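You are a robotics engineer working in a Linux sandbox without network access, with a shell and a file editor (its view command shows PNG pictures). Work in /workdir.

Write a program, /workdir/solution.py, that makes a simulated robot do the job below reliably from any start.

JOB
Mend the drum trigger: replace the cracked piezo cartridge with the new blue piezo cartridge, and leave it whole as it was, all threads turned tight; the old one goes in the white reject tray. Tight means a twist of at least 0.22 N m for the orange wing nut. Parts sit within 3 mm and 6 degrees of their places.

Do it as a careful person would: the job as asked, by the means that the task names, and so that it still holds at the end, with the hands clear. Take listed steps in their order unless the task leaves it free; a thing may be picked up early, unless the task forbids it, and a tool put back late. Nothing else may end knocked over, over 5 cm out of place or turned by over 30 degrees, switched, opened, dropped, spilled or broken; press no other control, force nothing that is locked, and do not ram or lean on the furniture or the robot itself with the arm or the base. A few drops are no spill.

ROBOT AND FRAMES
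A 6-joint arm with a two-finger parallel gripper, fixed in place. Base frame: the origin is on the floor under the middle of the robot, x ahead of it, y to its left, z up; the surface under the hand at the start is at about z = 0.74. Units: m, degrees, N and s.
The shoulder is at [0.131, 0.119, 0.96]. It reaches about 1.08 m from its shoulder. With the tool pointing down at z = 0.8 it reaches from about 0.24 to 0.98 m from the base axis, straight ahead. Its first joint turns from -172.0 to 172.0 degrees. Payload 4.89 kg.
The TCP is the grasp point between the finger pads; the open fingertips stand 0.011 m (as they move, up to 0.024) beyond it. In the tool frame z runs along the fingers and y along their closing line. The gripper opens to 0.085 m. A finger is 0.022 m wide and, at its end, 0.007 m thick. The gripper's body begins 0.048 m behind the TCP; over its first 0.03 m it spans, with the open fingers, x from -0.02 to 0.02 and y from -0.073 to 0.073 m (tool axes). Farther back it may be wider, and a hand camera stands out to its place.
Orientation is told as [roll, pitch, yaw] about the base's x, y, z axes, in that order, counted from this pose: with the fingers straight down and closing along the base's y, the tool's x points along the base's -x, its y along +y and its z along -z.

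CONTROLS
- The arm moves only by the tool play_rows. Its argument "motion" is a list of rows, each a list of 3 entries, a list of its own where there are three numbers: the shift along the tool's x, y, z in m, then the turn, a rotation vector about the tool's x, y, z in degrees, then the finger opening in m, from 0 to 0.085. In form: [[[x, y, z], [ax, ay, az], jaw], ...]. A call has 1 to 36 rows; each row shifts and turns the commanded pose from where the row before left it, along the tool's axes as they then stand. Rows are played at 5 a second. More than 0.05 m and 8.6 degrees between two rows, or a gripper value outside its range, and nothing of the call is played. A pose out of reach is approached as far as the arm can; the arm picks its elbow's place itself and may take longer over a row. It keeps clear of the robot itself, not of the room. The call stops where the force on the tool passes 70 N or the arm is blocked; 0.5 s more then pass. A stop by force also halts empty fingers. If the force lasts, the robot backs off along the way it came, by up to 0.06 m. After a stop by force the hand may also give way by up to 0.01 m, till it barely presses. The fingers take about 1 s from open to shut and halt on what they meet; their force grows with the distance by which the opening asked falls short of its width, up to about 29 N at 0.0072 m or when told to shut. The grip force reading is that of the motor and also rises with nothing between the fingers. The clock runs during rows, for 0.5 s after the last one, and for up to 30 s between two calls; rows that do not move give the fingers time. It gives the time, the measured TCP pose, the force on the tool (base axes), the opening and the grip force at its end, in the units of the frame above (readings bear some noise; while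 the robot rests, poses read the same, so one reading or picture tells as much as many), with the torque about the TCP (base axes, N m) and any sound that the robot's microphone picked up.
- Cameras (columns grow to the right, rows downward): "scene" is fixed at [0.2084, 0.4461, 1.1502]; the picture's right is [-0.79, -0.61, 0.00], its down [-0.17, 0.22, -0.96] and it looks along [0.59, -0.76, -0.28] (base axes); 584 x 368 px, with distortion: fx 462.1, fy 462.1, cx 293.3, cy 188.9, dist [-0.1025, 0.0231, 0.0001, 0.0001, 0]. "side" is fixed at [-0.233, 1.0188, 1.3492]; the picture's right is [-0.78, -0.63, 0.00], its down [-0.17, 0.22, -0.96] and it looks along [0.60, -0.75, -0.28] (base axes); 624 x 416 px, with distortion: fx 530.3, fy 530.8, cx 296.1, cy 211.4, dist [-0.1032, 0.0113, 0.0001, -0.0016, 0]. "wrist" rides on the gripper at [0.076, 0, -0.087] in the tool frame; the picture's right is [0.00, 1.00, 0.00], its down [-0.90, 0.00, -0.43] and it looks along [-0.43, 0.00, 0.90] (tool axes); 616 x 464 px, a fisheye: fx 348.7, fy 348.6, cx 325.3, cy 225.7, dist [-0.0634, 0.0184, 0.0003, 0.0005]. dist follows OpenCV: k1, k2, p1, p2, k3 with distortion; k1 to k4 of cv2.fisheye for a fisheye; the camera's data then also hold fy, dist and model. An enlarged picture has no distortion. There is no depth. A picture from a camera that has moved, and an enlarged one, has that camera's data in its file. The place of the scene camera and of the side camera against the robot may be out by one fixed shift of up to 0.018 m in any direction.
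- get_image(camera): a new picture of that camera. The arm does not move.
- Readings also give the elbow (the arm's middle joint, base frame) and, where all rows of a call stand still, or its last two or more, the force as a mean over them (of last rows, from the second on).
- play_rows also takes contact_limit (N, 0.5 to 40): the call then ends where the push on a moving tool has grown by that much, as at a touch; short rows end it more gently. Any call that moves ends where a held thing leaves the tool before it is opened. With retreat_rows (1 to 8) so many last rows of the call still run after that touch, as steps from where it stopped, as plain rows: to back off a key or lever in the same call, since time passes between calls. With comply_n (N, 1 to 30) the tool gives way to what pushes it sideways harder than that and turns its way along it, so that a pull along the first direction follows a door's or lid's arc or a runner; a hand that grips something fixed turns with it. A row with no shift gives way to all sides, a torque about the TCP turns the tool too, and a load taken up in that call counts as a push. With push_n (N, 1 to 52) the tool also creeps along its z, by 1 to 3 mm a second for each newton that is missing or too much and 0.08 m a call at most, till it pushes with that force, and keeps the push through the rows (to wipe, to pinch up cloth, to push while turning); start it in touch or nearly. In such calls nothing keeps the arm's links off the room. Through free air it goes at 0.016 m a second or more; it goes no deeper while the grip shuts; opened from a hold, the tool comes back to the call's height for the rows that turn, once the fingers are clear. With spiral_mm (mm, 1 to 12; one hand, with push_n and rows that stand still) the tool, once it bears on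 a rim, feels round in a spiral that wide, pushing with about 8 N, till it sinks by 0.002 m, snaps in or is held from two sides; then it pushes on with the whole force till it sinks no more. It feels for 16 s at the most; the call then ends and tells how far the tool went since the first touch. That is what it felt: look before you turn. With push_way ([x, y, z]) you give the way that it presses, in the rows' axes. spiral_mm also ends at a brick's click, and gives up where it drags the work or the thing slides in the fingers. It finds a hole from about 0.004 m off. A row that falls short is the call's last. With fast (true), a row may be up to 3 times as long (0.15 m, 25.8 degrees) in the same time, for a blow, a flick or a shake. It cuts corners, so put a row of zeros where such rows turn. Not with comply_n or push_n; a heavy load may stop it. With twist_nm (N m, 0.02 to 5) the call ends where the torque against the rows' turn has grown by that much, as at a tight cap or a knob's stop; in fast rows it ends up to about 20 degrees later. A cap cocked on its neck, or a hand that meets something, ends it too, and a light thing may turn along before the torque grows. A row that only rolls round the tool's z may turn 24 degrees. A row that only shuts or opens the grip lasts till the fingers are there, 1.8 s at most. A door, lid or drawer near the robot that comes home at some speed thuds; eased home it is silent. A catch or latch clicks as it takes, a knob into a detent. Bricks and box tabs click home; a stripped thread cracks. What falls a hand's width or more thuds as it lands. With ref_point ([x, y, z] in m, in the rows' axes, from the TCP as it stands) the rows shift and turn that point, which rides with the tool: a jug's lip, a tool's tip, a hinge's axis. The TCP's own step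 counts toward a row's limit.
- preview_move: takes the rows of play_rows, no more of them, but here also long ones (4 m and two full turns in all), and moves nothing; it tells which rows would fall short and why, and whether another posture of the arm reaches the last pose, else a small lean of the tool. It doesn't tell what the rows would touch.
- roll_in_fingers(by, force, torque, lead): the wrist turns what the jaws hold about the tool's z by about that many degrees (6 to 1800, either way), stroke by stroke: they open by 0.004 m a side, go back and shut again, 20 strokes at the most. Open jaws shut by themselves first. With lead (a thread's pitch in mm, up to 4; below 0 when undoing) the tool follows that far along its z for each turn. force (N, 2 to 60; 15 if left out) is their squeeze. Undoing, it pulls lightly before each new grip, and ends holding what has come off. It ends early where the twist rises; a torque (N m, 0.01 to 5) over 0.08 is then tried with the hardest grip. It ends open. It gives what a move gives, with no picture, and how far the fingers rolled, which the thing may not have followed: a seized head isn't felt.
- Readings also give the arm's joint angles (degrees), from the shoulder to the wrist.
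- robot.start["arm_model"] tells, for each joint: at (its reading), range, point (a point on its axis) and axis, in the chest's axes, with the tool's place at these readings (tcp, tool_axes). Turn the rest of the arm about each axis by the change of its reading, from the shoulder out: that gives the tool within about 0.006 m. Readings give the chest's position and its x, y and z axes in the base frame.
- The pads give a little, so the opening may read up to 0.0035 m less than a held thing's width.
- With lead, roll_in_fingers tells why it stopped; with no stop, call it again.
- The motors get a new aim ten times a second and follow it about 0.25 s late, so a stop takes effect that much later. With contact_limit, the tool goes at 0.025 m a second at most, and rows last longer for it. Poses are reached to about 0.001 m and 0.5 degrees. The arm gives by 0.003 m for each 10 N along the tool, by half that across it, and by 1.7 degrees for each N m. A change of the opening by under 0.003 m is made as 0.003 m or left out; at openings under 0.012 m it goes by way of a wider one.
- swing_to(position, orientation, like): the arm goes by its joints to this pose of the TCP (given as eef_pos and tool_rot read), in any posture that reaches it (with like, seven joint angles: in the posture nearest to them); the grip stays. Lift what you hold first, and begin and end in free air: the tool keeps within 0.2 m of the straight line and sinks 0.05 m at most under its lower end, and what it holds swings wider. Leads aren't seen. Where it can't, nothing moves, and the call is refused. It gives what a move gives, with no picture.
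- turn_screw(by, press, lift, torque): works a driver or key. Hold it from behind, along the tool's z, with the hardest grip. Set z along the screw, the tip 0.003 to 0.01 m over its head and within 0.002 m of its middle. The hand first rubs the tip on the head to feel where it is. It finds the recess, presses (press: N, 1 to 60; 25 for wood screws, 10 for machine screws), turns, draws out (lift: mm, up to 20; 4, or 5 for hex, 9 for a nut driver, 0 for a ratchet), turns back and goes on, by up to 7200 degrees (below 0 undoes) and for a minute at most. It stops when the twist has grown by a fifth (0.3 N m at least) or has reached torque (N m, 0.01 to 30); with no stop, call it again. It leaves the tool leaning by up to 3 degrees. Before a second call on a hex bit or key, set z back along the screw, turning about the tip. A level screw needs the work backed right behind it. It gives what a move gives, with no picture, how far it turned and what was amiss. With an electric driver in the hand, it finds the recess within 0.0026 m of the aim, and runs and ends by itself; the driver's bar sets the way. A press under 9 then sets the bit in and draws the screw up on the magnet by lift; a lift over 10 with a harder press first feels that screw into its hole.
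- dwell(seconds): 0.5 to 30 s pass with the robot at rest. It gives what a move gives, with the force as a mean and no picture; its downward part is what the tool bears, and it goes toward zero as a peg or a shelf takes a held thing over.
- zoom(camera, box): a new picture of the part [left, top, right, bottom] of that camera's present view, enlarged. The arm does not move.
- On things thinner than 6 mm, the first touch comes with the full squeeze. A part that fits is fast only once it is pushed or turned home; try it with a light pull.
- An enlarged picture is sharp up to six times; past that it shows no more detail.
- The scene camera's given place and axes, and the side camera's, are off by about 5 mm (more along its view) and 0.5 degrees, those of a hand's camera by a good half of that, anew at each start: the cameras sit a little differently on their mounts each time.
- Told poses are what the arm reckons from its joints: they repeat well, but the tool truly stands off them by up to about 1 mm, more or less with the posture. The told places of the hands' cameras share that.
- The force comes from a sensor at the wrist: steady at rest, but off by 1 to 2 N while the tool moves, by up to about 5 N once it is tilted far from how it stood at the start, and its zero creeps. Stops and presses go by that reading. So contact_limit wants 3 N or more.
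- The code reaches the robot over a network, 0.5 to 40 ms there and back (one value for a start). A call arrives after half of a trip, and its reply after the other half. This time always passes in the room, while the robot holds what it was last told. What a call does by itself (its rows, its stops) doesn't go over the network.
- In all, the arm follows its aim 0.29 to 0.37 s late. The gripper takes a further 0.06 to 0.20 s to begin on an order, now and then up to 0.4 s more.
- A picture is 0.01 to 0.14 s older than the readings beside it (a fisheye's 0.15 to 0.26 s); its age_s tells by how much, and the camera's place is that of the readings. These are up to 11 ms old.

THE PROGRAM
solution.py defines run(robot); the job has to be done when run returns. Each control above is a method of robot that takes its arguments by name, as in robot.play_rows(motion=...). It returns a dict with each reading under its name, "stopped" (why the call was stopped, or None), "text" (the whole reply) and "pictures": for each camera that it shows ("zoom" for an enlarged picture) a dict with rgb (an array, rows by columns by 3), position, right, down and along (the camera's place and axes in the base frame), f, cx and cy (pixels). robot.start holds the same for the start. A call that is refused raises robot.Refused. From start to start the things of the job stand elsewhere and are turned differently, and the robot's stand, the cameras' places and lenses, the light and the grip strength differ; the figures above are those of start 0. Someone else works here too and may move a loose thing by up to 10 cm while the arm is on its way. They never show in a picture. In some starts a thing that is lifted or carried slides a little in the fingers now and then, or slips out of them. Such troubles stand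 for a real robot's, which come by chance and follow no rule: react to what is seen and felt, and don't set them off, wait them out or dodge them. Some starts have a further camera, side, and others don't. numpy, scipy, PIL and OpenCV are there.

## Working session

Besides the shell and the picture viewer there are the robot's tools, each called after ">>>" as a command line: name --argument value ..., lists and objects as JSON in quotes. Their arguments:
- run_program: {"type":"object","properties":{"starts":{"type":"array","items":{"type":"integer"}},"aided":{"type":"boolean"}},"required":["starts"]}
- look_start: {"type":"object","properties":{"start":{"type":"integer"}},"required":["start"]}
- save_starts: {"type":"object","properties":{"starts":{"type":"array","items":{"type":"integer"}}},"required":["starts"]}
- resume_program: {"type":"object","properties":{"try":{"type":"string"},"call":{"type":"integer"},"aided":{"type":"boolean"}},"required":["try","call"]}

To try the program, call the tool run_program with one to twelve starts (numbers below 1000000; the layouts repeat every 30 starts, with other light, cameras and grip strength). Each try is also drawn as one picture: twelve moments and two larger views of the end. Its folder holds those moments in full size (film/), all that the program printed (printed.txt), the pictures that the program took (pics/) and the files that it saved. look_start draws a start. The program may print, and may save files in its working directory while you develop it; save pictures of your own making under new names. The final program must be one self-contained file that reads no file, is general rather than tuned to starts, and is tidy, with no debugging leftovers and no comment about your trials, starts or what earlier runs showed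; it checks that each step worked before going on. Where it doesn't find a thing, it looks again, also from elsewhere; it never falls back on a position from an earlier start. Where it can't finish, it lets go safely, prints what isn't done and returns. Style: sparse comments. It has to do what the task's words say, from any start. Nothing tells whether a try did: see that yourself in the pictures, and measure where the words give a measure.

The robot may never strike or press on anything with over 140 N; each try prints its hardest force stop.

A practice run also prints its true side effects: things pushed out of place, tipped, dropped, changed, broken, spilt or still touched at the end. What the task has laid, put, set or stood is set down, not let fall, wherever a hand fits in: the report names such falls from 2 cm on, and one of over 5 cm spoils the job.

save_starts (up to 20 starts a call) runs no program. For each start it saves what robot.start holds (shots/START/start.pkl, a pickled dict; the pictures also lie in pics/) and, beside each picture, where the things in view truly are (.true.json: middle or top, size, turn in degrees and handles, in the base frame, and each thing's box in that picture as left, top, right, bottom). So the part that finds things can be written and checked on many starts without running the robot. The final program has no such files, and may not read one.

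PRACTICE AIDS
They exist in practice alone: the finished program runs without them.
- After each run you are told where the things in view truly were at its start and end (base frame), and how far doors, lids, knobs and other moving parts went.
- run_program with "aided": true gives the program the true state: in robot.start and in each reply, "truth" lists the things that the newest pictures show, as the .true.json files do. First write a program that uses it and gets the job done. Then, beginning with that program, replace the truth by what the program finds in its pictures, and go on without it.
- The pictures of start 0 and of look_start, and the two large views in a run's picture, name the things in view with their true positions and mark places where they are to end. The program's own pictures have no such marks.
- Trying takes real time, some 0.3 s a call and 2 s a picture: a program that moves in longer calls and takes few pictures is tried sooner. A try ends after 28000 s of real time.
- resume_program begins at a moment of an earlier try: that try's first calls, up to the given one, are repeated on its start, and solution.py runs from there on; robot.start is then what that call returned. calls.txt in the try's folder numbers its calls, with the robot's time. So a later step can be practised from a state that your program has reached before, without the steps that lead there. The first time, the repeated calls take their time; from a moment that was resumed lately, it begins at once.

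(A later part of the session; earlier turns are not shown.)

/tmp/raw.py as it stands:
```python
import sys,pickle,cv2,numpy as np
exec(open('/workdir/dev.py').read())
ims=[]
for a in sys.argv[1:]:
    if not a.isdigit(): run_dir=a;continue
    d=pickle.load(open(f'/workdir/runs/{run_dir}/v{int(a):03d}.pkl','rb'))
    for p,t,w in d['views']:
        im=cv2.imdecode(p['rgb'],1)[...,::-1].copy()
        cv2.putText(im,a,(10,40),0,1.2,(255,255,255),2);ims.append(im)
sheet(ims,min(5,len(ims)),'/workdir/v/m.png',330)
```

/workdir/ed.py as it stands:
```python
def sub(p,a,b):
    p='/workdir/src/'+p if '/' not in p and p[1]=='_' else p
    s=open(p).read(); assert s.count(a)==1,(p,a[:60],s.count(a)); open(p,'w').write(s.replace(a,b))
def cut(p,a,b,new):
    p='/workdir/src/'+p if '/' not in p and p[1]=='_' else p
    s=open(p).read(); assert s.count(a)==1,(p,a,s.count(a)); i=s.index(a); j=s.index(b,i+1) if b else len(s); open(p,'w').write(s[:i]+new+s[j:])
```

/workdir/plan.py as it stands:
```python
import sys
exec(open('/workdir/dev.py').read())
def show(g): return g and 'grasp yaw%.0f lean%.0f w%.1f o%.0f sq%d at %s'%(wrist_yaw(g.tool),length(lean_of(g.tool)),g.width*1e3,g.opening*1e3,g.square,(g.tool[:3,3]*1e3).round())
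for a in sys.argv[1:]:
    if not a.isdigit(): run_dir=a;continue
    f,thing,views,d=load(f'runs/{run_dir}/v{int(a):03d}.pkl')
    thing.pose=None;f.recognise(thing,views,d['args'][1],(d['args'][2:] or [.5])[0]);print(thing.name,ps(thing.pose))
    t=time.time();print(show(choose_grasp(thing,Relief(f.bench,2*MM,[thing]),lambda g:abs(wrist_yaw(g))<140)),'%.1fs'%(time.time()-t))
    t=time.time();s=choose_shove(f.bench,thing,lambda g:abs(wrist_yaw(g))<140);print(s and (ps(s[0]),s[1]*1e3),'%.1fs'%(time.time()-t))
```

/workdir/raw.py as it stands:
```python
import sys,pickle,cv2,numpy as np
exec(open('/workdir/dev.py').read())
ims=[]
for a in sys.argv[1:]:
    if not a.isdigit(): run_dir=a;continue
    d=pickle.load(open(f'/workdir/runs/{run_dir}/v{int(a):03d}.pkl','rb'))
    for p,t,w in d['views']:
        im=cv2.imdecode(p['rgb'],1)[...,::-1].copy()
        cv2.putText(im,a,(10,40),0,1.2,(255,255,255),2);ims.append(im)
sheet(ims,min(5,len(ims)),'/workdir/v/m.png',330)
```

>>> run_program --starts '[1,3,4,1025,1027,1029,1506,1510,1513,1514]'

```text
start 1: the program ran to its end; ended at 1243 s after 807 calls; force stops 0; side effects: none; picture: runs/018_start1/film.png
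truly, at the start (base frame, m): blue piezo cartridge middle [0.503, -0.277, 0.757], turned -51.0 degrees; yellow cushion cap middle [0.615, -0.04, 0.784], turned -90.0 degrees; strike plate middle [0.615, -0.04, 0.798], turned -90.0 degrees; black rubber pad middle [0.615, -0.04, 0.809], turned -90.0 degrees; orange wing nut middle [0.615, 0.032, 0.825], turned -90.0 degrees; orange wing nut middle [0.616, -0.112, 0.825], turned -90.0 degrees; cracked piezo cartridge middle [0.615, -0.04, 0.771], turned -90.0 degrees; scrap top [0.645, -0.265, 0.753], turned -90.0 degrees; white reject tray middle [0.645, -0.265, 0.76], turned -90.0 degrees
truly, at the end (base frame, m): blue piezo cartridge middle [0.614, -0.039, 0.771], turned -50.0 degrees; yellow cushion cap middle [0.614, -0.039, 0.784], turned -77.0 degrees; strike plate middle [0.615, -0.039, 0.798], turned -91.0 degrees; black rubber pad middle [0.615, -0.037, 0.809], turned -90.0 degrees; orange wing nut middle [0.615, 0.034, 0.825], turned 6.0 degrees; orange wing nut middle [0.613, -0.11, 0.825], turned -1.0 degrees; cracked piezo cartridge middle [0.645, -0.264, 0.761], turned -90.0 degrees; scrap top [0.646, -0.264, 0.753], turned -90.0 degrees; trigger base middle [0.614, -0.038, 0.791], turned -91.0 degrees; repair board middle [0.586, -0.039, 0.744], turned -90.0 degrees; white reject tray middle [0.646, -0.264, 0.76], turned -90.0 degrees; trigger leaflet middle [0.952, -0.026, 0.873], turned -98.0 degrees
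truly, parts that move: brown carton left bottom flap turns from 90 (shut) to 0 (open) degrees: 0 at the start, 0 to 0 on the way, 0 at the end; brown carton back bottom flap turns from 90 (shut) to 0 (open) degrees: 0 at the start, 0 to 0 on the way, 0 at the end
Setback in install rubber pad - it does not go into its seat
The trigger is mended and the cracked cartridge is in the tray.

start 3: the program ran to its end; ended at 1141 s after 763 calls; force stops 0; side effects: none; picture: runs/018_start3/film.png
truly, at the start (base frame, m): blue piezo cartridge middle [0.551, -0.206, 0.757], turned 124.0 degrees; yellow cushion cap middle [0.715, -0.09, 0.784], turned -90.0 degrees; strike plate middle [0.715, -0.09, 0.798], turned -90.0 degrees; black rubber pad middle [0.715, -0.09, 0.809], turned -90.0 degrees; orange wing nut middle [0.715, -0.018, 0.825], turned -90.0 degrees; orange wing nut middle [0.715, -0.162, 0.825], turned -90.0 degrees; cracked piezo cartridge middle [0.715, -0.09, 0.771], turned -90.0 degrees; scrap top [0.745, -0.315, 0.753], turned -90.0 degrees
truly, at the end (base frame, m): blue piezo cartridge middle [0.715, -0.09, 0.771], turned 123.0 degrees; yellow cushion cap middle [0.715, -0.091, 0.784], turned -89.0 degrees; strike plate middle [0.716, -0.089, 0.798], turned -90.0 degrees; black rubber pad middle [0.716, -0.09, 0.809], turned -90.0 degrees; orange wing nut middle [0.716, -0.018, 0.825], turned 13.0 degrees; orange wing nut middle [0.715, -0.162, 0.825], turned 10.0 degrees; cracked piezo cartridge middle [0.745, -0.316, 0.761], turned -90.0 degrees; scrap top [0.746, -0.315, 0.753], turned -90.0 degrees; trigger base middle [0.715, -0.09, 0.791], turned -90.0 degrees; repair board middle [0.686, -0.09, 0.744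], turned -90.0 degrees; white reject tray middle [0.746, -0.315, 0.76], turned -90.0 degrees; trigger leaflet middle [1.031, -0.068, 0.873], turned -79.0 degrees; blue cloth middle [0.771, -0.121, 0.523], its own corners [[0.702, 0.06, 0.516], [0.864, 0.003, 0.516], [0.799, -0.289, 0.516], [0.661, -0.237, 0.518]], 49% lying open
truly, parts that move: brown carton back bottom flap turns from 90 (shut) to 0 (open) degrees: 0 at the start, 0 to 0 on the way, 0 at the end
The trigger is mended and the cracked cartridge is in the tray.

start 4: the program ran to its end; ended at 1144 s after 772 calls; force stops 0; side effects: none; picture: runs/018_start4/film.png
truly, at the start (base frame, m): blue piezo cartridge middle [0.578, -0.035, 0.755], turned -137.0 degrees; yellow cushion cap middle [0.765, 0.06, 0.784], turned -90.0 degrees; strike plate middle [0.765, 0.06, 0.798], turned -90.0 degrees; black rubber pad middle [0.765, 0.06, 0.809], turned -90.0 degrees; orange wing nut middle [0.764, 0.132, 0.825], turned -90.0 degrees; orange wing nut middle [0.765, -0.012, 0.825], turned -90.0 degrees; cracked piezo cartridge middle [0.765, 0.06, 0.771], turned -90.0 degrees; scrap top [0.673, -0.184, 0.753], turned -18.0 degrees; trigger base middle [0.765, 0.06, 0.791], turned -90.0 degrees; repair board middle [0.735, 0.06, 0.744], turned -90.0 degrees
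truly, at the end (base frame, m): blue piezo cartridge middle [0.765, 0.061, 0.771], turned 129.0 degrees; yellow cushion cap middle [0.765, 0.061, 0.784], turned -90.0 degrees; strike plate middle [0.766, 0.061, 0.798], turned -90.0 degrees; black rubber pad middle [0.765, 0.061, 0.809], turned -90.0 degrees; orange wing nut middle [0.766, 0.134, 0.825], turned 3.0 degrees; orange wing nut middle [0.765, -0.01, 0.825], turned 6.0 degrees; cracked piezo cartridge middle [0.673, -0.184, 0.761], turned -108.0 degrees; scrap top [0.674, -0.183, 0.753], turned -18.0 degrees; trigger base middle [0.765, 0.062, 0.791], turned -91.0 degrees; repair board middle [0.736, 0.061, 0.744], turned -90.0 degrees; white reject tray middle [0.674, -0.183, 0.76], turned -18.0 degrees; trigger leaflet middle [1.104, 0.032, 0.873], turned -98.0 degrees; blue cloth middle [0.821, 0.029, 0.523], its own corners [[0.752, 0.211, 0.516], [0.914, 0.153, 0.516], [0.849, -0.139, 0.516], [0.711, -0.087, 0.518]], 49% lying open; nine-volt battery middle [0.748, 0.33, 0.548], turned -93.0 degrees
truly, parts that move: brown carton back bottom flap turns from 90 (shut) to 0 (open) degrees: 0 at the start, 0 to 0 on the way, 0 at the end
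The trigger is mended and the cracked cartridge is in the tray.

start 1025: the program ran to its end; ended at 299 s after 196 calls; force stops 0; side effects: none; picture: runs/018_start1025/film.png
truly, at the start (base frame, m): blue piezo cartridge middle [0.58, -0.274, 0.756], turned -117.0 degrees; yellow cushion cap middle [0.765, -0.09, 0.784], turned -90.0 degrees; strike plate middle [0.765, -0.09, 0.798], turned -90.0 degrees; black rubber pad middle [0.765, -0.09, 0.809], turned -90.0 degrees; orange wing nut middle [0.765, -0.018, 0.825], turned -90.0 degrees; orange wing nut middle [0.766, -0.162, 0.825], turned -90.0 degrees; cracked piezo cartridge middle [0.765, -0.09, 0.771], turned -90.0 degrees; scrap top [0.795, -0.315, 0.753], turned -90.0 degrees; trigger base middle [0.765, -0.09, 0.791], turned -90.0 degrees; repair board middle [0.735, -0.09, 0.744], turned -90.0 degrees; white reject tray middle [0.795, -0.315, 0.76], turned -90.0 degrees
truly, at the end (base frame, m): blue piezo cartridge middle [0.579, -0.274, 0.755], turned -118.0 degrees; yellow cushion cap middle [0.765, -0.089, 0.784], turned -90.0 degrees; strike plate middle [0.765, -0.089, 0.798], turned -90.0 degrees; black rubber pad middle [0.765, -0.089, 0.809], turned -90.0 degrees; orange wing nut middle [0.765, -0.017, 0.825], turned -90.0 degrees; orange wing nut middle [0.741, -0.194, 0.761], turned 88.0 degrees; cracked piezo cartridge middle [0.765, -0.089, 0.771], turned -90.0 degrees; scrap top [0.795, -0.315, 0.753], turned -90.0 degrees; trigger base middle [0.765, -0.089, 0.791], turned -90.0 degrees; repair board middle [0.735, -0.09, 0.744], turned -90.0 degrees; white reject tray middle [0.795, -0.315, 0.76], turned -90.0 degrees; trigger leaflet middle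 [1.077, -0.103, 0.873], turned -106.0 degrees; blue cloth middle [0.821, -0.121, 0.523], its own corners [[0.752, 0.061, 0.516], [0.914, 0.003, 0.516], [0.849, -0.289, 0.516], [0.711, -0.237, 0.518]], 49% lying open
Setback in remove second wing nut - staged
Setback in remove second wing nut - the fingers find no room round it
Setback in remove second wing nut - the fingers find no room round it
Setback in remove second wing nut - the fingers find no room round it
Setback in remove second wing nut - the fingers find no room round it
Setback in remove second wing nut - the fingers find no room round it
Setback in remove second wing nut - the fingers find no room round it
Setback in remove second wing nut - the fingers find no room round it
Setback in remove second wing nut - the fingers find no room round it
Not done: the new cartridge is not in its seat; the second wing nut is not in its seat; the first wing nut is not tight; the cracked cartridge is not in the tray

start 1027: the program ran to its end; ended at 995 s after 609 calls; force stops 0; side effects: none; picture: runs/018_start1027/film.png
truly, at the start (base frame, m): blue piezo cartridge middle [0.561, -0.21, 0.757], turned 19.0 degrees; yellow cushion cap middle [0.715, -0.09, 0.784], turned -90.0 degrees; strike plate middle [0.715, -0.09, 0.798], turned -90.0 degrees; black rubber pad middle [0.715, -0.09, 0.809], turned -90.0 degrees; orange wing nut middle [0.715, -0.018, 0.825], turned -90.0 degrees; orange wing nut middle [0.716, -0.162, 0.825], turned -90.0 degrees; cracked piezo cartridge middle [0.715, -0.09, 0.771], turned -90.0 degrees; scrap top [0.745, -0.315, 0.753], turned -90.0 degrees
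truly, at the end (base frame, m): blue piezo cartridge middle [0.714, -0.09, 0.771], turned 22.0 degrees; yellow cushion cap middle [0.713, -0.09, 0.784], turned 29.0 degrees; strike plate middle [0.651, -0.091, 0.763], turned -90.0 degrees; black rubber pad middle [0.625, -0.09, 0.756], turned -89.0 degrees; orange wing nut middle [0.715, 0.06, 0.758], turned 89.0 degrees; orange wing nut middle [0.655, -0.23, 0.758], turned 91.0 degrees; cracked piezo cartridge middle [0.746, -0.315, 0.761], turned -90.0 degrees; scrap top [0.745, -0.314, 0.753], turned -90.0 degrees; trigger base middle [0.714, -0.09, 0.791], turned -90.0 degrees; repair board middle [0.685, -0.089, 0.744], turned -90.0 degrees; white reject tray middle [0.745, -0.314, 0.76], turned -90.0 degrees; trigger leaflet middle [1.039, -0.08, 0.873], turned -89.0 degrees; blue cloth middle [0.771, -0.121, 0.523], its own corners [[0.702, 0.06, 0.516], [0.864, 0.003, 0.516], [0.799, -0.289, 0.516], [0.661, -0.237, 0.518]], 49% lying open
truly, parts that move: brown carton back bottom flap turns from 90 (shut) to 0 (open) degrees: 0 at the start, 0 to 0 on the way, 0 at the end
Setback in remove second wing nut - staged
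Setback in remove rubber pad - staged
Setback in install cushion cap - staged
Setback in install cushion cap - staged
Setback in install strike plate - staged
Setback in install strike plate - the fingers find no room round it
Setback in install strike plate - the fingers find no room round it
Setback in install strike plate - the fingers find no room round it
Setback in install strike plate - the fingers find no room round it
Setback in install strike plate - the fingers find no room round it
Setback in install strike plate - the fingers find no room round it
Setback in install strike plate - the fingers find no room round it
Setback in install strike plate - the fingers find no room round it
Not done: the strike plate is not in its seat; the rubber pad is not in its seat; the first wing nut is not in its seat; the second wing nut is not in its seat

start 1029: the program ran to its end; ended at 1154 s after 725 calls; force stops 0; side effects: none; picture: runs/018_start1029/film.png
truly, at the start (base frame, m): blue piezo cartridge middle [0.611, -0.223, 0.757], turned 126.0 degrees; yellow cushion cap middle [0.765, -0.04, 0.784], turned -90.0 degrees; strike plate middle [0.765, -0.04, 0.798], turned -90.0 degrees; black rubber pad middle [0.765, -0.04, 0.809], turned -90.0 degrees; orange wing nut middle [0.765, 0.032, 0.825], turned -90.0 degrees; orange wing nut middle [0.766, -0.112, 0.825], turned -90.0 degrees; cracked piezo cartridge middle [0.765, -0.04, 0.771], turned -90.0 degrees; scrap top [0.795, -0.265, 0.753], turned -90.0 degrees; repair board middle [0.735, -0.04, 0.744], turned -90.0 degrees; trigger base middle [0.765, -0.04, 0.791], turned -90.0 degrees
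truly, at the end (base frame, m): blue piezo cartridge middle [0.764, -0.039, 0.771], turned 121.0 degrees; yellow cushion cap middle [0.765, -0.038, 0.784], turned -135.0 degrees; strike plate middle [0.766, -0.04, 0.798], turned -90.0 degrees; black rubber pad middle [0.765, -0.039, 0.809], turned -90.0 degrees; orange wing nut middle [0.765, 0.033, 0.831], turned 90.0 degrees; orange wing nut middle [0.765, -0.111, 0.831], turned 90.0 degrees; cracked piezo cartridge middle [0.795, -0.265, 0.761], turned -89.0 degrees; scrap top [0.795, -0.264, 0.753], turned -90.0 degrees; trigger base middle [0.765, -0.039, 0.791], turned -90.0 degrees; repair board middle [0.735, -0.039, 0.744], turned -90.0 degrees; white reject tray middle [0.795, -0.264, 0.76], turned -90.0 degrees; trigger leaflet middle [1.09, -0.031, 0.873], turned -93.0 degrees
truly, parts that move: brown carton back bottom flap turns from 90 (shut) to 0 (open) degrees: 0 at the start, 0 to 0 on the way, 0 at the end
Setback in remove cushion cap - staged
Setback in remove cushion cap - staged
Setback in remove cracked cartridge - staged
Setback in install new cartridge - staged
Setback in install strike plate - staged
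Setback in install strike plate - staged
Setback in install first wing nut - staged
Setback in install first wing nut - staged
The trigger is mended and the cracked cartridge is in the tray.

start 1506: the program ran to its end; ended at 876 s after 532 calls; force stops 0; side effects: none; picture: runs/018_start1506/film.png
truly, at the start (base frame, m): blue piezo cartridge middle [0.641, -0.237, 0.757], turned -173.0 degrees; yellow cushion cap middle [0.715, -0.04, 0.784], turned -90.0 degrees; strike plate middle [0.715, -0.04, 0.798], turned -90.0 degrees; black rubber pad middle [0.715, -0.04, 0.809], turned -90.0 degrees; orange wing nut middle [0.715, 0.032, 0.825], turned -90.0 degrees; orange wing nut middle [0.716, -0.112, 0.825], turned -90.0 degrees; cracked piezo cartridge middle [0.715, -0.04, 0.771], turned -90.0 degrees; scrap top [0.745, -0.265, 0.753], turned -90.0 degrees
truly, at the end (base frame, m): blue piezo cartridge middle [0.715, -0.04, 0.771], turned -173.0 degrees; yellow cushion cap middle [0.715, -0.039, 0.784], turned -86.0 degrees; strike plate middle [0.646, -0.038, 0.765], turned -90.0 degrees; black rubber pad middle [0.623, -0.028, 0.756], turned -90.0 degrees; orange wing nut middle [0.712, 0.111, 0.758], turned 90.0 degrees; orange wing nut middle [0.602, -0.178, 0.758], turned 91.0 degrees; cracked piezo cartridge middle [0.744, -0.265, 0.761], turned -137.0 degrees; scrap top [0.745, -0.265, 0.753], turned -90.0 degrees; trigger base middle [0.715, -0.039, 0.791], turned -90.0 degrees; repair board middle [0.685, -0.04, 0.744], turned -90.0 degrees; white reject tray middle [0.745, -0.265, 0.76], turned -90.0 degrees; trigger leaflet middle [1.047, -0.023, 0.873], turned -80.0 degrees; blue cloth middle [0.771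, -0.071, 0.523], its own corners [[0.702, 0.11, 0.516], [0.864, 0.053, 0.516], [0.799, -0.239, 0.516], [0.661, -0.187, 0.518]], 49% lying open
truly, parts that move: brown carton left bottom flap turns from 90 (shut) to 0 (open) degrees: 0 at the start, 0 to 0 on the way, 0 at the end
Setback in remove first wing nut - staged
Setback in remove rubber pad - staged
Setback in remove cracked cartridge - staged
Setback in install strike plate - staged
Setback in install strike plate - the fingers find no room round it
Setback in install strike plate - the fingers find no room round it
Setback in install strike plate - the fingers find no room round it
Setback in install strike plate - the fingers find no room round it
Setback in install strike plate - the fingers find no room round it
Setback in install strike plate - the fingers find no room round it
Setback in install strike plate - the fingers find no room round it
Setback in install strike plate - the fingers find no room round it
Not done: the strike plate is not in its seat; the rubber pad is not in its seat; the first wing nut is not in its seat; the second wing nut is not in its seat

start 1510: the program ran to its end; ended at 1116 s after 718 calls; force stops 0; side effects: none; picture: runs/018_start1510/film.png
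truly, at the start (base frame, m): blue piezo cartridge middle [0.573, -0.166, 0.757], turned 174.0 degrees; yellow cushion cap middle [0.665, 0.06, 0.784], turned -90.0 degrees; strike plate middle [0.665, 0.06, 0.798], turned -90.0 degrees; black rubber pad middle [0.665, 0.06, 0.809], turned -90.0 degrees; orange wing nut middle [0.664, 0.132, 0.825], turned -90.0 degrees; orange wing nut middle [0.665, -0.012, 0.825], turned -90.0 degrees; cracked piezo cartridge middle [0.665, 0.06, 0.771], turned -90.0 degrees; scrap top [0.695, -0.165, 0.753], turned -90.0 degrees; white reject tray middle [0.695, -0.165, 0.76], turned -90.0 degrees; repair board middle [0.635, 0.06, 0.744], turned -90.0 degrees; trigger base middle [0.665, 0.06, 0.791], turned -90.0 degrees
truly, at the end (base frame, m): blue piezo cartridge middle [0.663, 0.061, 0.771], turned 173.0 degrees; yellow cushion cap middle [0.663, 0.06, 0.784], turned -89.0 degrees; strike plate middle [0.663, 0.06, 0.798], turned -89.0 degrees; black rubber pad middle [0.662, 0.062, 0.809], turned -89.0 degrees; orange wing nut middle [0.662, 0.133, 0.831], turned 91.0 degrees; orange wing nut middle [0.665, -0.011, 0.831], turned -89.0 degrees; cracked piezo cartridge middle [0.695, -0.165, 0.761], turned -89.0 degrees; scrap top [0.696, -0.164, 0.753], turned -90.0 degrees; trigger base middle [0.663, 0.061, 0.791], turned -89.0 degrees; repair board middle [0.636, 0.061, 0.744], turned -90.0 degrees; white reject tray middle [0.696, -0.164, 0.76], turned -90.0 degrees; trigger leaflet middle [0.98, 0.055, 0.873], turned -98.0 degrees; blue cloth middle [0.721, 0.029, 0.523], its own corners [[0.652, 0.21, 0.516], [0.814, 0.153, 0.516], [0.749, -0.139, 0.516], [0.611, -0.087, 0.518]], 49% lying open; nine-volt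 battery middle [0.648, 0.33, 0.548], turned -93.0 degrees
truly, parts that move: brown carton back bottom flap turns from 90 (shut) to 0 (open) degrees: 0 at the start, 0 to 0 on the way, 0 at the end
Setback in remove second wing nut - staged
Setback in remove strike plate - staged
Setback in remove cracked cartridge - staged
Setback in install strike plate - the strike plate is not where it was
The trigger is mended and the cracked cartridge is in the tray.

start 1513: the program ran to its end; ended at 920 s after 559 calls; force stops 0; side effects: none; picture: runs/018_start1513/film.png
truly, at the start (base frame, m): blue piezo cartridge middle [0.54, -0.2, 0.757], turned -138.0 degrees; yellow cushion cap middle [0.715, -0.09, 0.784], turned -90.0 degrees; strike plate middle [0.715, -0.09, 0.798], turned -90.0 degrees; black rubber pad middle [0.715, -0.09, 0.809], turned -90.0 degrees; orange wing nut middle [0.715, -0.018, 0.825], turned -90.0 degrees; orange wing nut middle [0.715, -0.162, 0.825], turned -90.0 degrees; cracked piezo cartridge middle [0.715, -0.09, 0.771], turned -90.0 degrees; scrap top [0.745, -0.315, 0.753], turned -90.0 degrees; trigger base middle [0.715, -0.09, 0.791], turned -90.0 degrees; repair board middle [0.685, -0.09, 0.744], turned -90.0 degrees
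truly, at the end (base frame, m): blue piezo cartridge middle [0.716, -0.09, 0.771], turned -137.0 degrees; yellow cushion cap middle [0.715, -0.09, 0.784], turned -90.0 degrees; strike plate middle [0.715, -0.09, 0.798], turned -90.0 degrees; black rubber pad middle [0.715, -0.091, 0.809], turned -90.0 degrees; orange wing nut middle [0.715, -0.018, 0.831], turned 102.0 degrees; orange wing nut middle [0.716, -0.162, 0.831], turned 91.0 degrees; cracked piezo cartridge middle [0.74, -0.324, 0.761], turned -84.0 degrees; scrap top [0.745, -0.316, 0.753], turned -90.0 degrees; trigger base middle [0.715, -0.09, 0.791], turned -90.0 degrees; repair board middle [0.685, -0.09, 0.744], turned -90.0 degrees; white reject tray middle [0.745, -0.316, 0.76], turned -90.0 degrees; trigger leaflet middle [1.031, -0.117, 0.873], turned -73.0 degrees; blue cloth middle [0.771, -0.121, 0.523], its own corners [[0.702, 0.06, 0.516], [0.864, 0.003, 0.516], [0.799, -0.289, 0.516], [0.661, -0.237, 0.518]], 49% lying open; nine-volt battery middle [0.698, 0.18, 0.548], turned -93.0 degrees
Setback in remove second wing nut - staged
Setback in remove cracked cartridge - staged
Setback in install rubber pad - staged
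The trigger is mended and the cracked cartridge is in the tray.

start 1514: the program ran to its end; ended at 1038 s after 655 calls; force stops 0; side effects: none; picture: runs/018_start1514/film.png
truly, at the start (base frame, m): blue piezo cartridge middle [0.549, -0.167, 0.757], turned 122.0 degrees; yellow cushion cap middle [0.715, -0.04, 0.784], turned -90.0 degrees; strike plate middle [0.715, -0.04, 0.798], turned -90.0 degrees; black rubber pad middle [0.715, -0.04, 0.809], turned -90.0 degrees; orange wing nut middle [0.715, 0.032, 0.825], turned -90.0 degrees; orange wing nut middle [0.716, -0.112, 0.825], turned -90.0 degrees; cracked piezo cartridge middle [0.715, -0.04, 0.771], turned -90.0 degrees; scrap top [0.745, -0.265, 0.753], turned -90.0 degrees; trigger base middle [0.715, -0.04, 0.791], turned -90.0 degrees; repair board middle [0.685, -0.04, 0.744], turned -90.0 degrees; white reject tray middle [0.745, -0.265, 0.76], turned -90.0 degrees
truly, at the end (base frame, m): blue piezo cartridge middle [0.684, -0.047, 0.771], turned 147.0 degrees; yellow cushion cap middle [0.684, -0.047, 0.784], turned -179.0 degrees; strike plate middle [0.684, -0.047, 0.798], turned -63.0 degrees; black rubber pad middle [0.684, -0.046, 0.809], turned -63.0 degrees; orange wing nut middle [0.652, 0.018, 0.831], turned -64.0 degrees; orange wing nut middle [0.716, -0.111, 0.831], turned -64.0 degrees; cracked piezo cartridge middle [0.746, -0.265, 0.761], turned -63.0 degrees; scrap top [0.746, -0.265, 0.753], turned -90.0 degrees; trigger base middle [0.684, -0.046, 0.791], turned -64.0 degrees; repair board middle [0.685, -0.04, 0.744], turned -90.0 degrees; white reject tray middle [0.746, -0.265, 0.76], turned -90.0 degrees; trigger leaflet middle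 [1.025, -0.03, 0.873], turned -77.0 degrees; blue cloth middle [0.771, -0.071, 0.523], its own corners [[0.702, 0.11, 0.516], [0.864, 0.053, 0.516], [0.799, -0.239, 0.516], [0.661, -0.187, 0.518]], 49% lying open
Setback in remove second wing nut - staged
Setback in remove second wing nut - it does not come off its stud
Setback in remove cushion cap - staged
Setback in install rubber pad - staged
Setback in install first wing nut - staged
The trigger is mended and the cracked cartridge is in the tray.
```

```bash
cd /workdir
sed -n '/remove second/,/remove first/p' runs/018_start1514/log.txt | cut -c1-210 | head -50; head -24 runs/018_start1514/nut.txt
```

```text
   73|  72  remove second
   73|  72   close_on second grasp(yaw90 lean0 w16.0 o36 sq1)
   76|  76    > confirm second = True #7 sup 1.00 0.96 [715.8 -111.0 824.8] t0.0 y90.3
   81|  79    > confirm second = True #8 sup 1.00 0.95 [715.6 -111.0 824.8] t0.0 y90.3
   82|  81   turn_off second
  196| 173     > confirm second = True #9 sup 0.92 0.97 [715.7 -110.9 834.0] t0.0 y-89.1
  196| 173    > take second =  offset [-0.6 -0.3 16.4] t179.9 y-1.1
  196| 173      lift_off True [-0.1, 0.5, 0.2] [0.3, 0.5, -0.2]
  196| 173   set_down [653.2 -181.1 774.2] t179.8 y-89.7
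  196| 173    STAGED DROP second row 2 of 5 [715.6 -111.0 862.4] t180.0 y-89.9
  198| 174   !! set_down Slipped('staged')
  198| 174  !! remove Slipped('staged')
  198| 174  free_hand staged
  203| 177  take_stock
  209| 182   search second 
  228| 199    > inspect second [ 747 -128  757] 0.50 = True #10 sup 0.96 1.0 0.99 0.98 0.98 0.99 0.99 [715.7 -111.4 831.3] t0.0 y-88.5
  228| 199   > search second  = True
  231| 201   > confirm base = True #11 sup 0.60 1.0 [715.3 -39.1 748.8] t0.0 y90.2
  231| 202   > confirm pad = True #12 sup 1.00 0.93 [715.2 -39.3 808.8] t0.0 y90.2
  231| 202  remove second
  231| 202   close_on second grasp(yaw91 lean0 w16.0 o36 sq1)
  235| 205    > confirm second = True #13 sup 1.00 0.98 [715.6 -111.4 831.3] t0.0 y-88.4
  239| 208    > confirm second = True #14 sup 0.98 0.97 [715.5 -111.2 831.3] t0.0 y-88.4
  243| 210   turn_off second
  251| 215      stop {'twist_nm': 0.7} stopped in row 4: the torque grew by the at [ 715.7 -110.4  848.3] -52.7 goal [ 715.5 -111.2  848.3] F [-1.0, 3.2, -0.4] Tz 0.02 w 0.016
  253| 219      lift_off False [-1.0, 3.2, -0.4] [-0.4, 4.3, 0.0]
  255| 221   !! turn_off Setback('it does not come off its stud')
  255| 221  !! remove Setback('it does not come off its stud')
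  255| 221  free_hand it does not come off its stud
  259| 223  take_stock
  265| 226   search second 
  285| 242    > inspect second [ 745 -129  757] 0.50 = True #15 sup 0.99 1.0 0.98 0.98 0.99 0.99 0.98 [715.8 -110.3 831.0] t0.0 y-125.4
  285| 242   > search second  = True
  287| 244   > confirm base = False #16 sup 0.07 [715.3 -39.1 748.8] t0.0 y90.2
  287| 244   search base
  301| 257    > inspect base [660 -59 757] 0.50 = True #17 sup 0.22 1.0 1.0 1.0 [683.8 -46.1 748.8] t0.0 y116.4
  301| 257   > search base = True
  301| 259   > confirm pad = True #18 sup 0.95 0.93 [683.8 -46.0 808.8] t0.0 y116.4
  301| 259  remove second
  301| 259   close_on second grasp(yaw81 lean0 w16.0 o36 sq1)
  309| 263    > confirm second = True #19 sup 1.00 0.98 [715.4 -110.4 831.0] t0.0 y-125.3
  314| 266    > confirm second = True #20 sup 1.00 0.98 [716.0 -110.1 831.0] t0.0 y-125.4
  320| 269   turn_off second
  340| 284     > confirm second = True #21 sup 0.92 0.92 [716.0 -111.2 834.6] t0.0 y-124.9
  340| 284    > take second =  offset [0.5 -0.2 15.7] t179.9 y-4.0
  340| 284      lift_off True [-2.8, 2.1, 0.1] [-1.9, 2.1, -0.9]
  340| 284   set_down [653.9 -220.9 773.5] t179.8 y116.4
  348| 290      stop {'contact_limit': 4} stopped in row 6: the force on the tool  at [ 647.3 -218.4  774.7] -67.1 goal [ 653.9 -220.9  768.5] F [0.1, 0.7, 0.5] Tz 0.0 w 0.016
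  352| 293    > confirm second = True #22 sup 1.00 0.99 [647.6 -218.5 757.8] t0.0 y117.1
  352| 293  take_stock
91 second 180 F0 [0.3, -0.4, 0.2] F [0.8, -0.7, 0.2] T -0.06 miss [-0.1 -0.9 -0.4] w 0.016 False
100 second 180 F0 [0.3, -0.1, -0.2] F [-0.5, 0.8, 0.1] T -0.04 miss [-0.2 -0.2 -0.2] w 0.016 False
108 second 180 F0 [0.5, 0.0, 0.4] F [-0.6, 0.0, 0.1] T -0.02 miss [-0.3 -1.   0. ] w 0.016 False
117 second 180 F0 [0.8, 0.1, -0.1] F [-0.5, 0.4, -0.1] T -0.05 miss [-0.4 -0.3  0.3] w 0.016 False
125 second 180 F0 [0.7, 0.2, 0.0] F [-0.2, -1.0, -0.4] T -0.05 miss [-0.1 -1.1  0.1] w 0.016 False
134 second 180 F0 [-0.7, 0.7, -0.4] F [0.1, -0.4, 0.2] T -0.02 miss [-0.4 -0.7  0. ] w 0.016 False
143 second 180 F0 [0.1, 0.6, -0.1] F [-0.7, 0.9, 0.1] T -0.03 miss [-0.3 -0.2  0.2] w 0.016 False
152 second 180 F0 [1.0, 0.5, -0.2] F [-2.0, -1.9, -0.1] T -0.04 miss [-0.2 -1.  -0.1] w 0.016 False
160 second 180 F0 [0.8, 0.3, -0.5] F [-0.8, 0.5, -0.2] T -0.03 miss [-0.4 -0.   0.1] w 0.016 False
169 second 180 F0 [0.8, 0.3, 0.0] F [-1.0, -1.4, -0.1] T -0.03 miss [-0.1 -1.   0.2] w 0.016 False
177 second 180 F0 [0.0, -0.3, -0.1] F [0.8, 0.2, 0.0] T -0.03 miss [-0.2 -0.6  0.4] w 0.016 False
186 second 180 F0 [0.1, 0.5, 0.0] F [-0.4, 0.2, 0.0] T -0.03 miss [-0.2 -0.4  0.1] w 0.016 False
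194 second 180 F0 [0.6, 0.5, 0.0] F [-0.1, 0.5, 0.2] T -0.01 miss [ 0.  -0.4 -0.1] w 0.016 False
251 second 180 F0 [-0.3, 0.7, -0.6] F [-1.0, 3.2, -0.4] T 0.02 miss [0. 0. 0.] w 0.016 True
255 second -45 F0 [-0.4, 4.3, 0.0] F [-0.6, 4.9, -0.2] T 0.05 miss [-0.1 -0.1 -0. ] w 0.016 False
329 second 180 F0 [-2.6, 2.4, 0.0] F [-2.0, 4.3, 0.6] T -0.01 miss [ 0.  -0.4 -0.5] w 0.016 False
338 second 180 F0 [-2.2, 2.7, 0.4] F [-2.8, 2.1, 0.1] T 0.01 miss [-0.2 -0.5 -0.8] w 0.016 False
384 first 180 F0 [-3.1, -2.2, 0.6] F [-6.6, 5.0, 1.5] T -0.02 miss [-1.3  1.6  0.4] w 0.016 False
394 first 180 F0 [-2.4, 0.2, 0.3] F [-5.9, 3.6, 1.5] T -0.07 miss [-1.   1.3  0.4] w 0.016 False
403 first 180 F0 [-2.3, -0.3, 0.2] F [-6.0, 3.1, 1.4] T -0.04 miss [-0.9  1.3 -0. ] w 0.016 False
412 first 180 F0 [-2.7, -0.5, 0.5] F [-6.3, 3.3, 1.4] T -0.05 miss [-1.1  1.2 -0. ] w 0.016 False
421 first 180 F0 [-2.5, -0.4, -0.1] F [-5.9, 3.4, 1.5] T -0.04 miss [-1.   1.4 -0.2] w 0.016 False
430 first 180 F0 [-2.2, -0.3, 0.0] F [-6.2, 3.8, 1.3] T -0.03 miss [-0.9  1.3 -0.4] w 0.016 False
439 first 180 F0 [-2.4, -0.7, 0.2] F [-6.3, 4.2, 1.1] T -0.04 miss [-0.5  1.  -0.5] w 0.016 False
```

```bash
cd /workdir && for r in 1025 1027 1506; do grep -B3 -m1 "make_room" runs/018_start$r/log.txt | cut -c1-160 | head -1; grep "inspect" runs/018_start$r/log.txt | tail -1 | cut -c1-160; done; grep -h lift_off runs/018*/log.txt | cut -c1-100; sed -n '/install pad/,/install first/p' runs/018_start1/log.txt | cut -c1-250 | head -40
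```

```text
  218| 193   > confirm base = True #11 sup 0.93 1.0 [765.7 -88.7 749.3] t0.1 y90.3
  215| 190    > inspect second [ 742 -193  757] 0.50 = True #10 sup 0.96 0.95 0.99 0.99 [742.1 -193.7 761.8] t90.9 y-91.9
  901| 620   > confirm base = True #94 sup 0.65 1.0 [715.2 -89.6 749.7] t0.1 y90.2
  898| 619    > inspect plate [653 -91 758] 0.50 = True #93 sup 0.97 0.97 0.97 0.97 [651.0 -90.7 764.1] t27.8 y90.1
  773| 539   > confirm base = True #81 sup 0.65 1.0 [715.9 -39.2 749.3] t0.1 y90.3
  770| 538    > inspect plate [647 -39 757] 0.50 = True #80 sup 0.84 0.99 0.99 0.99 [646.3 -38.1 764.7] t34.6 y90.0
  202| 170      lift_off True [-0.1, -4.1, 0.0] [-0.4, -3.3, -1.5]
  347| 282      lift_off True [-0.2, 0.7, -0.8] [-0.3, 0.4, -0.8]
  190| 171      lift_off True [0.1, -3.6, -0.7] [0.8, -1.9, -1.6]
  210| 184      lift_off True [-0.5, -3.4, -0.4] [-0.7, -3.8, -2.1]
  279| 238      lift_off True [-0.6, 0.0, -0.4] [-0.5, 0.2, -1.2]
  431| 344      lift_off True [-0.7, 0.3, -0.5] [-0.7, 0.6, -0.8]
  207| 184      lift_off True [0.5, -2.6, 0.2] [1.0, -2.8, -1.2]
  361| 300      lift_off True [-0.8, -2.5, 0.0] [-0.1, -0.3, -0.3]
  201| 176      lift_off True [0.2, 0.2, -0.5] [0.2, 0.1, -0.2]
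  343| 290      lift_off True [0.1, 0.0, -0.4] [0.5, -0.3, -0.8]
  194| 178      lift_off True [-2.0, -4.2, 0.7] [-1.8, -2.2, -0.9]
  351| 304      lift_off True [-0.1, -0.3, -0.6] [-0.9, -0.1, -0.3]
  200| 179      lift_off True [1.0, -2.7, -0.1] [1.2, -2.1, -0.9]
  398| 323      lift_off True [0.0, -0.2, 0.2] [-0.1, -0.1, 0.1]
  196| 173      lift_off True [-0.1, 0.5, 0.2] [0.3, 0.5, -0.2]
  253| 219      lift_off False [-1.0, 3.2, -0.4] [-0.4, 4.3, 0.0]
  340| 284      lift_off True [-2.8, 2.1, 0.1] [-1.9, 2.1, -0.9]
  495| 383      lift_off True [-3.4, 3.1, 0.6] [-1.9, 2.7, -1.1]
  197| 172      lift_off True [-0.2, -0.2, 0.5] [0.3, -0.4, 0.4]
  339| 283      lift_off True [0.4, -0.2, 0.7] [0.1, 0.3, 0.1]
  189| 163      lift_off True [-0.1, -2.3, -0.3] [0.3, -1.9, -1.4]
  337| 273      lift_off True [-0.2, -2.3, -0.5] [0.2, -3.0, -1.5]
  638| 451  install pad
  638| 451   close_on pad grasp(yaw90 lean0 w36.0 o56 sq1)
  646| 454    > confirm pad = True #67 sup 0.50 0.97 [523.5 -37.9 755.8] t0.1 y90.2
  650| 457    > confirm pad = True #68 sup 0.83 0.97 [523.5 -38.9 755.8] t0.1 y90.2
  654| 459    > confirm pad = True #69 sup 0.90 0.94 [523.4 -38.8 755.8] t0.1 y90.2
  654| 459   > take pad =  offset [-0.1 -0.3 16.9] t179.8 y179.8
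  654| 459   seat pad
  658| 462    > confirm base = True #70 sup 0.52 1.0 [617.4 -39.1 748.7] t0.1 y90.3
  660| 464    > check_grip =  #71 sup 0.82 [617.1 -39.0 851.3] t0.1 y90.1 offset [-0.1 0.0 17.2] t179.8 y179.9
  663| 466      stop {'contact_limit': 4} stopped in row 4: the force on the tool  at [616.7 -39.1 856.5] 90.0 goal [617.6 -39.3 822.8] F [-0.7, 0.5, -0.9] Tz 0.02 w 0.0348
  668| 470      stop {'push_n': 6, 'spiral_mm': 3} stopped in row 3: it sank and bears agai at [616.5 -38.8 838.5] 90.0 goal [616.7 -39.1 856.5] F [-0.3, 0.1, -0.6] Tz 0.01 w 0.0348 the tool went since the first touch: [-0.0006, 0.0004, -0.0177]
  671| 473    > check_grip =  #72 sup 0.83 [617.8 -38.9 852.0] t0.2 y90.2 offset [-0.1 -0.1 17.0] t179.8 y179.9
  674| 475      stop {'contact_limit': 4} stopped in row 4: the force on the tool  at [617.5 -39.  856.7] 90.1 goal [617.4 -39.3 822.6] F [-0.3, 0.2, -0.8] Tz -0.02 w 0.0348
  680| 480      stop {'push_n': 6, 'spiral_mm': 3} stopped in row 3: it sank and bears agai at [616.2 -38.8 839.6] 90.3 goal [617.5 -39.  856.7] F [-0.6, 0.8, -1.4] Tz 0.02 w 0.0348 the tool went since the first touch: [-0.0015, 0.0001, -0.0171]
  684| 483    > check_grip =  #73 sup 0.87 [617.9 -39.2 851.4] t0.2 y90.3 offset [-0.1 -0.1 16.7] t179.8 y-180.0
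  689| 486      stop {'contact_limit': 4} stopped in row 3: the force on the tool  at [617.9 -39.3 856.5] 90.3 goal [617.4 -39.5 822.4] F [0.0, 1.3, -1.2] Tz 0.03 w 0.0348
  694| 490      stop {'push_n': 6, 'spiral_mm': 3} stopped in row 3: it sank and bears agai at [616.6 -38.6 838.5] 90.2 goal [617.9 -39.3 856.5] F [-0.2, 0.2, -0.8] Tz 0.0 w 0.0348 the tool went since the first touch: [-0.0015, 0.0008, -0.0181]
  694| 490   !! seat Setback('it does not go into its seat')
  694| 490  !! install Setback('it does not go into its seat')
  694| 490  free_hand it does not go into its seat
  694| 490   set_down [524.4 -39.2 772.5] t179.9 y-89.7
  701| 494      stop {'contact_limit': 4} stopped in row 6: the force on the tool  at [524.3 -39.2 772.7] 90.2 goal [524.4 -39.2 767.5] F [-0.3, 0.5, -0.3] Tz 0.07 w 0.0348
  705| 497    > confirm pad = True #74 sup 0.43 0.97 [524.2 -38.4 755.8] t0.1 y90.2
  705| 497  take_stock
  714| 501   > confirm base = True #75 sup 0.85 1.0 [615.5 -38.3 748.7] t0.1 y90.2
  714| 501   > confirm plate = True #76 sup 0.97 1.0 [616.3 -39.4 797.7] t0.0 y90.3
  714| 501  install pad
  714| 501   close_on pad grasp(yaw90 lean0 w36.0 o56 sq1)
  722| 504    > confirm pad = True #77 sup 0.49 0.97 [524.1 -38.6 755.8] t0.1 y90.2
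  727| 506    > confirm pad = True #78 sup 0.83 0.97 [524.4 -39.3 755.8] t0.1 y90.2
  731| 509    > confirm pad = True #79 sup 0.97 0.94 [524.3 -39.2 755.8] t0.1 y90.2
  731| 509   > take pad =  offset [-0.5 -0.1 17.6] t179.8 y-179.7
  731| 509   seat pad
  735| 512    > confirm base = True #80 sup 0.56 1.0 [616.0 -39.1 748.7] t0.1 y91.7
  737| 515    > check_grip =  #81 sup 0.87 [616.4 -38.4 851.0] t0.2 y91.7 offset [-0.5 -0.4 18.1] t179.9 y-179.7
  741| 517      stop {'contact_limit': 4} stopped in row 4: the force on the tool  at [615.2 -39.8 857.3] 91.9 goal [615.4 -40.1 823.7] F [-0.8, 0.0, -0.9] Tz -0.04 w 0.0348
  749| 524      stop {'push_n': 6, 'spiral_mm': 3} stopped in row 3: it sank and bears agai at [615.5 -38.9 826.3] 91.1 goal [615.2 -39.8 857.3] F [-0.5, -0.3, 0.6] Tz 0.05 w 0.0359 the tool went since the first touch: [0.0003, 0.0008, -0.031]
  753| 527   > confirm pad = True #82 sup 0.70 0.98 [615.6 -38.3 808.7] t0.0 y90.8
  753| 527  take_stock
  762| 531   > confirm base = True #83 sup 0.83 1.0 [615.4 -38.8 748.7] t0.1 y90.2
```

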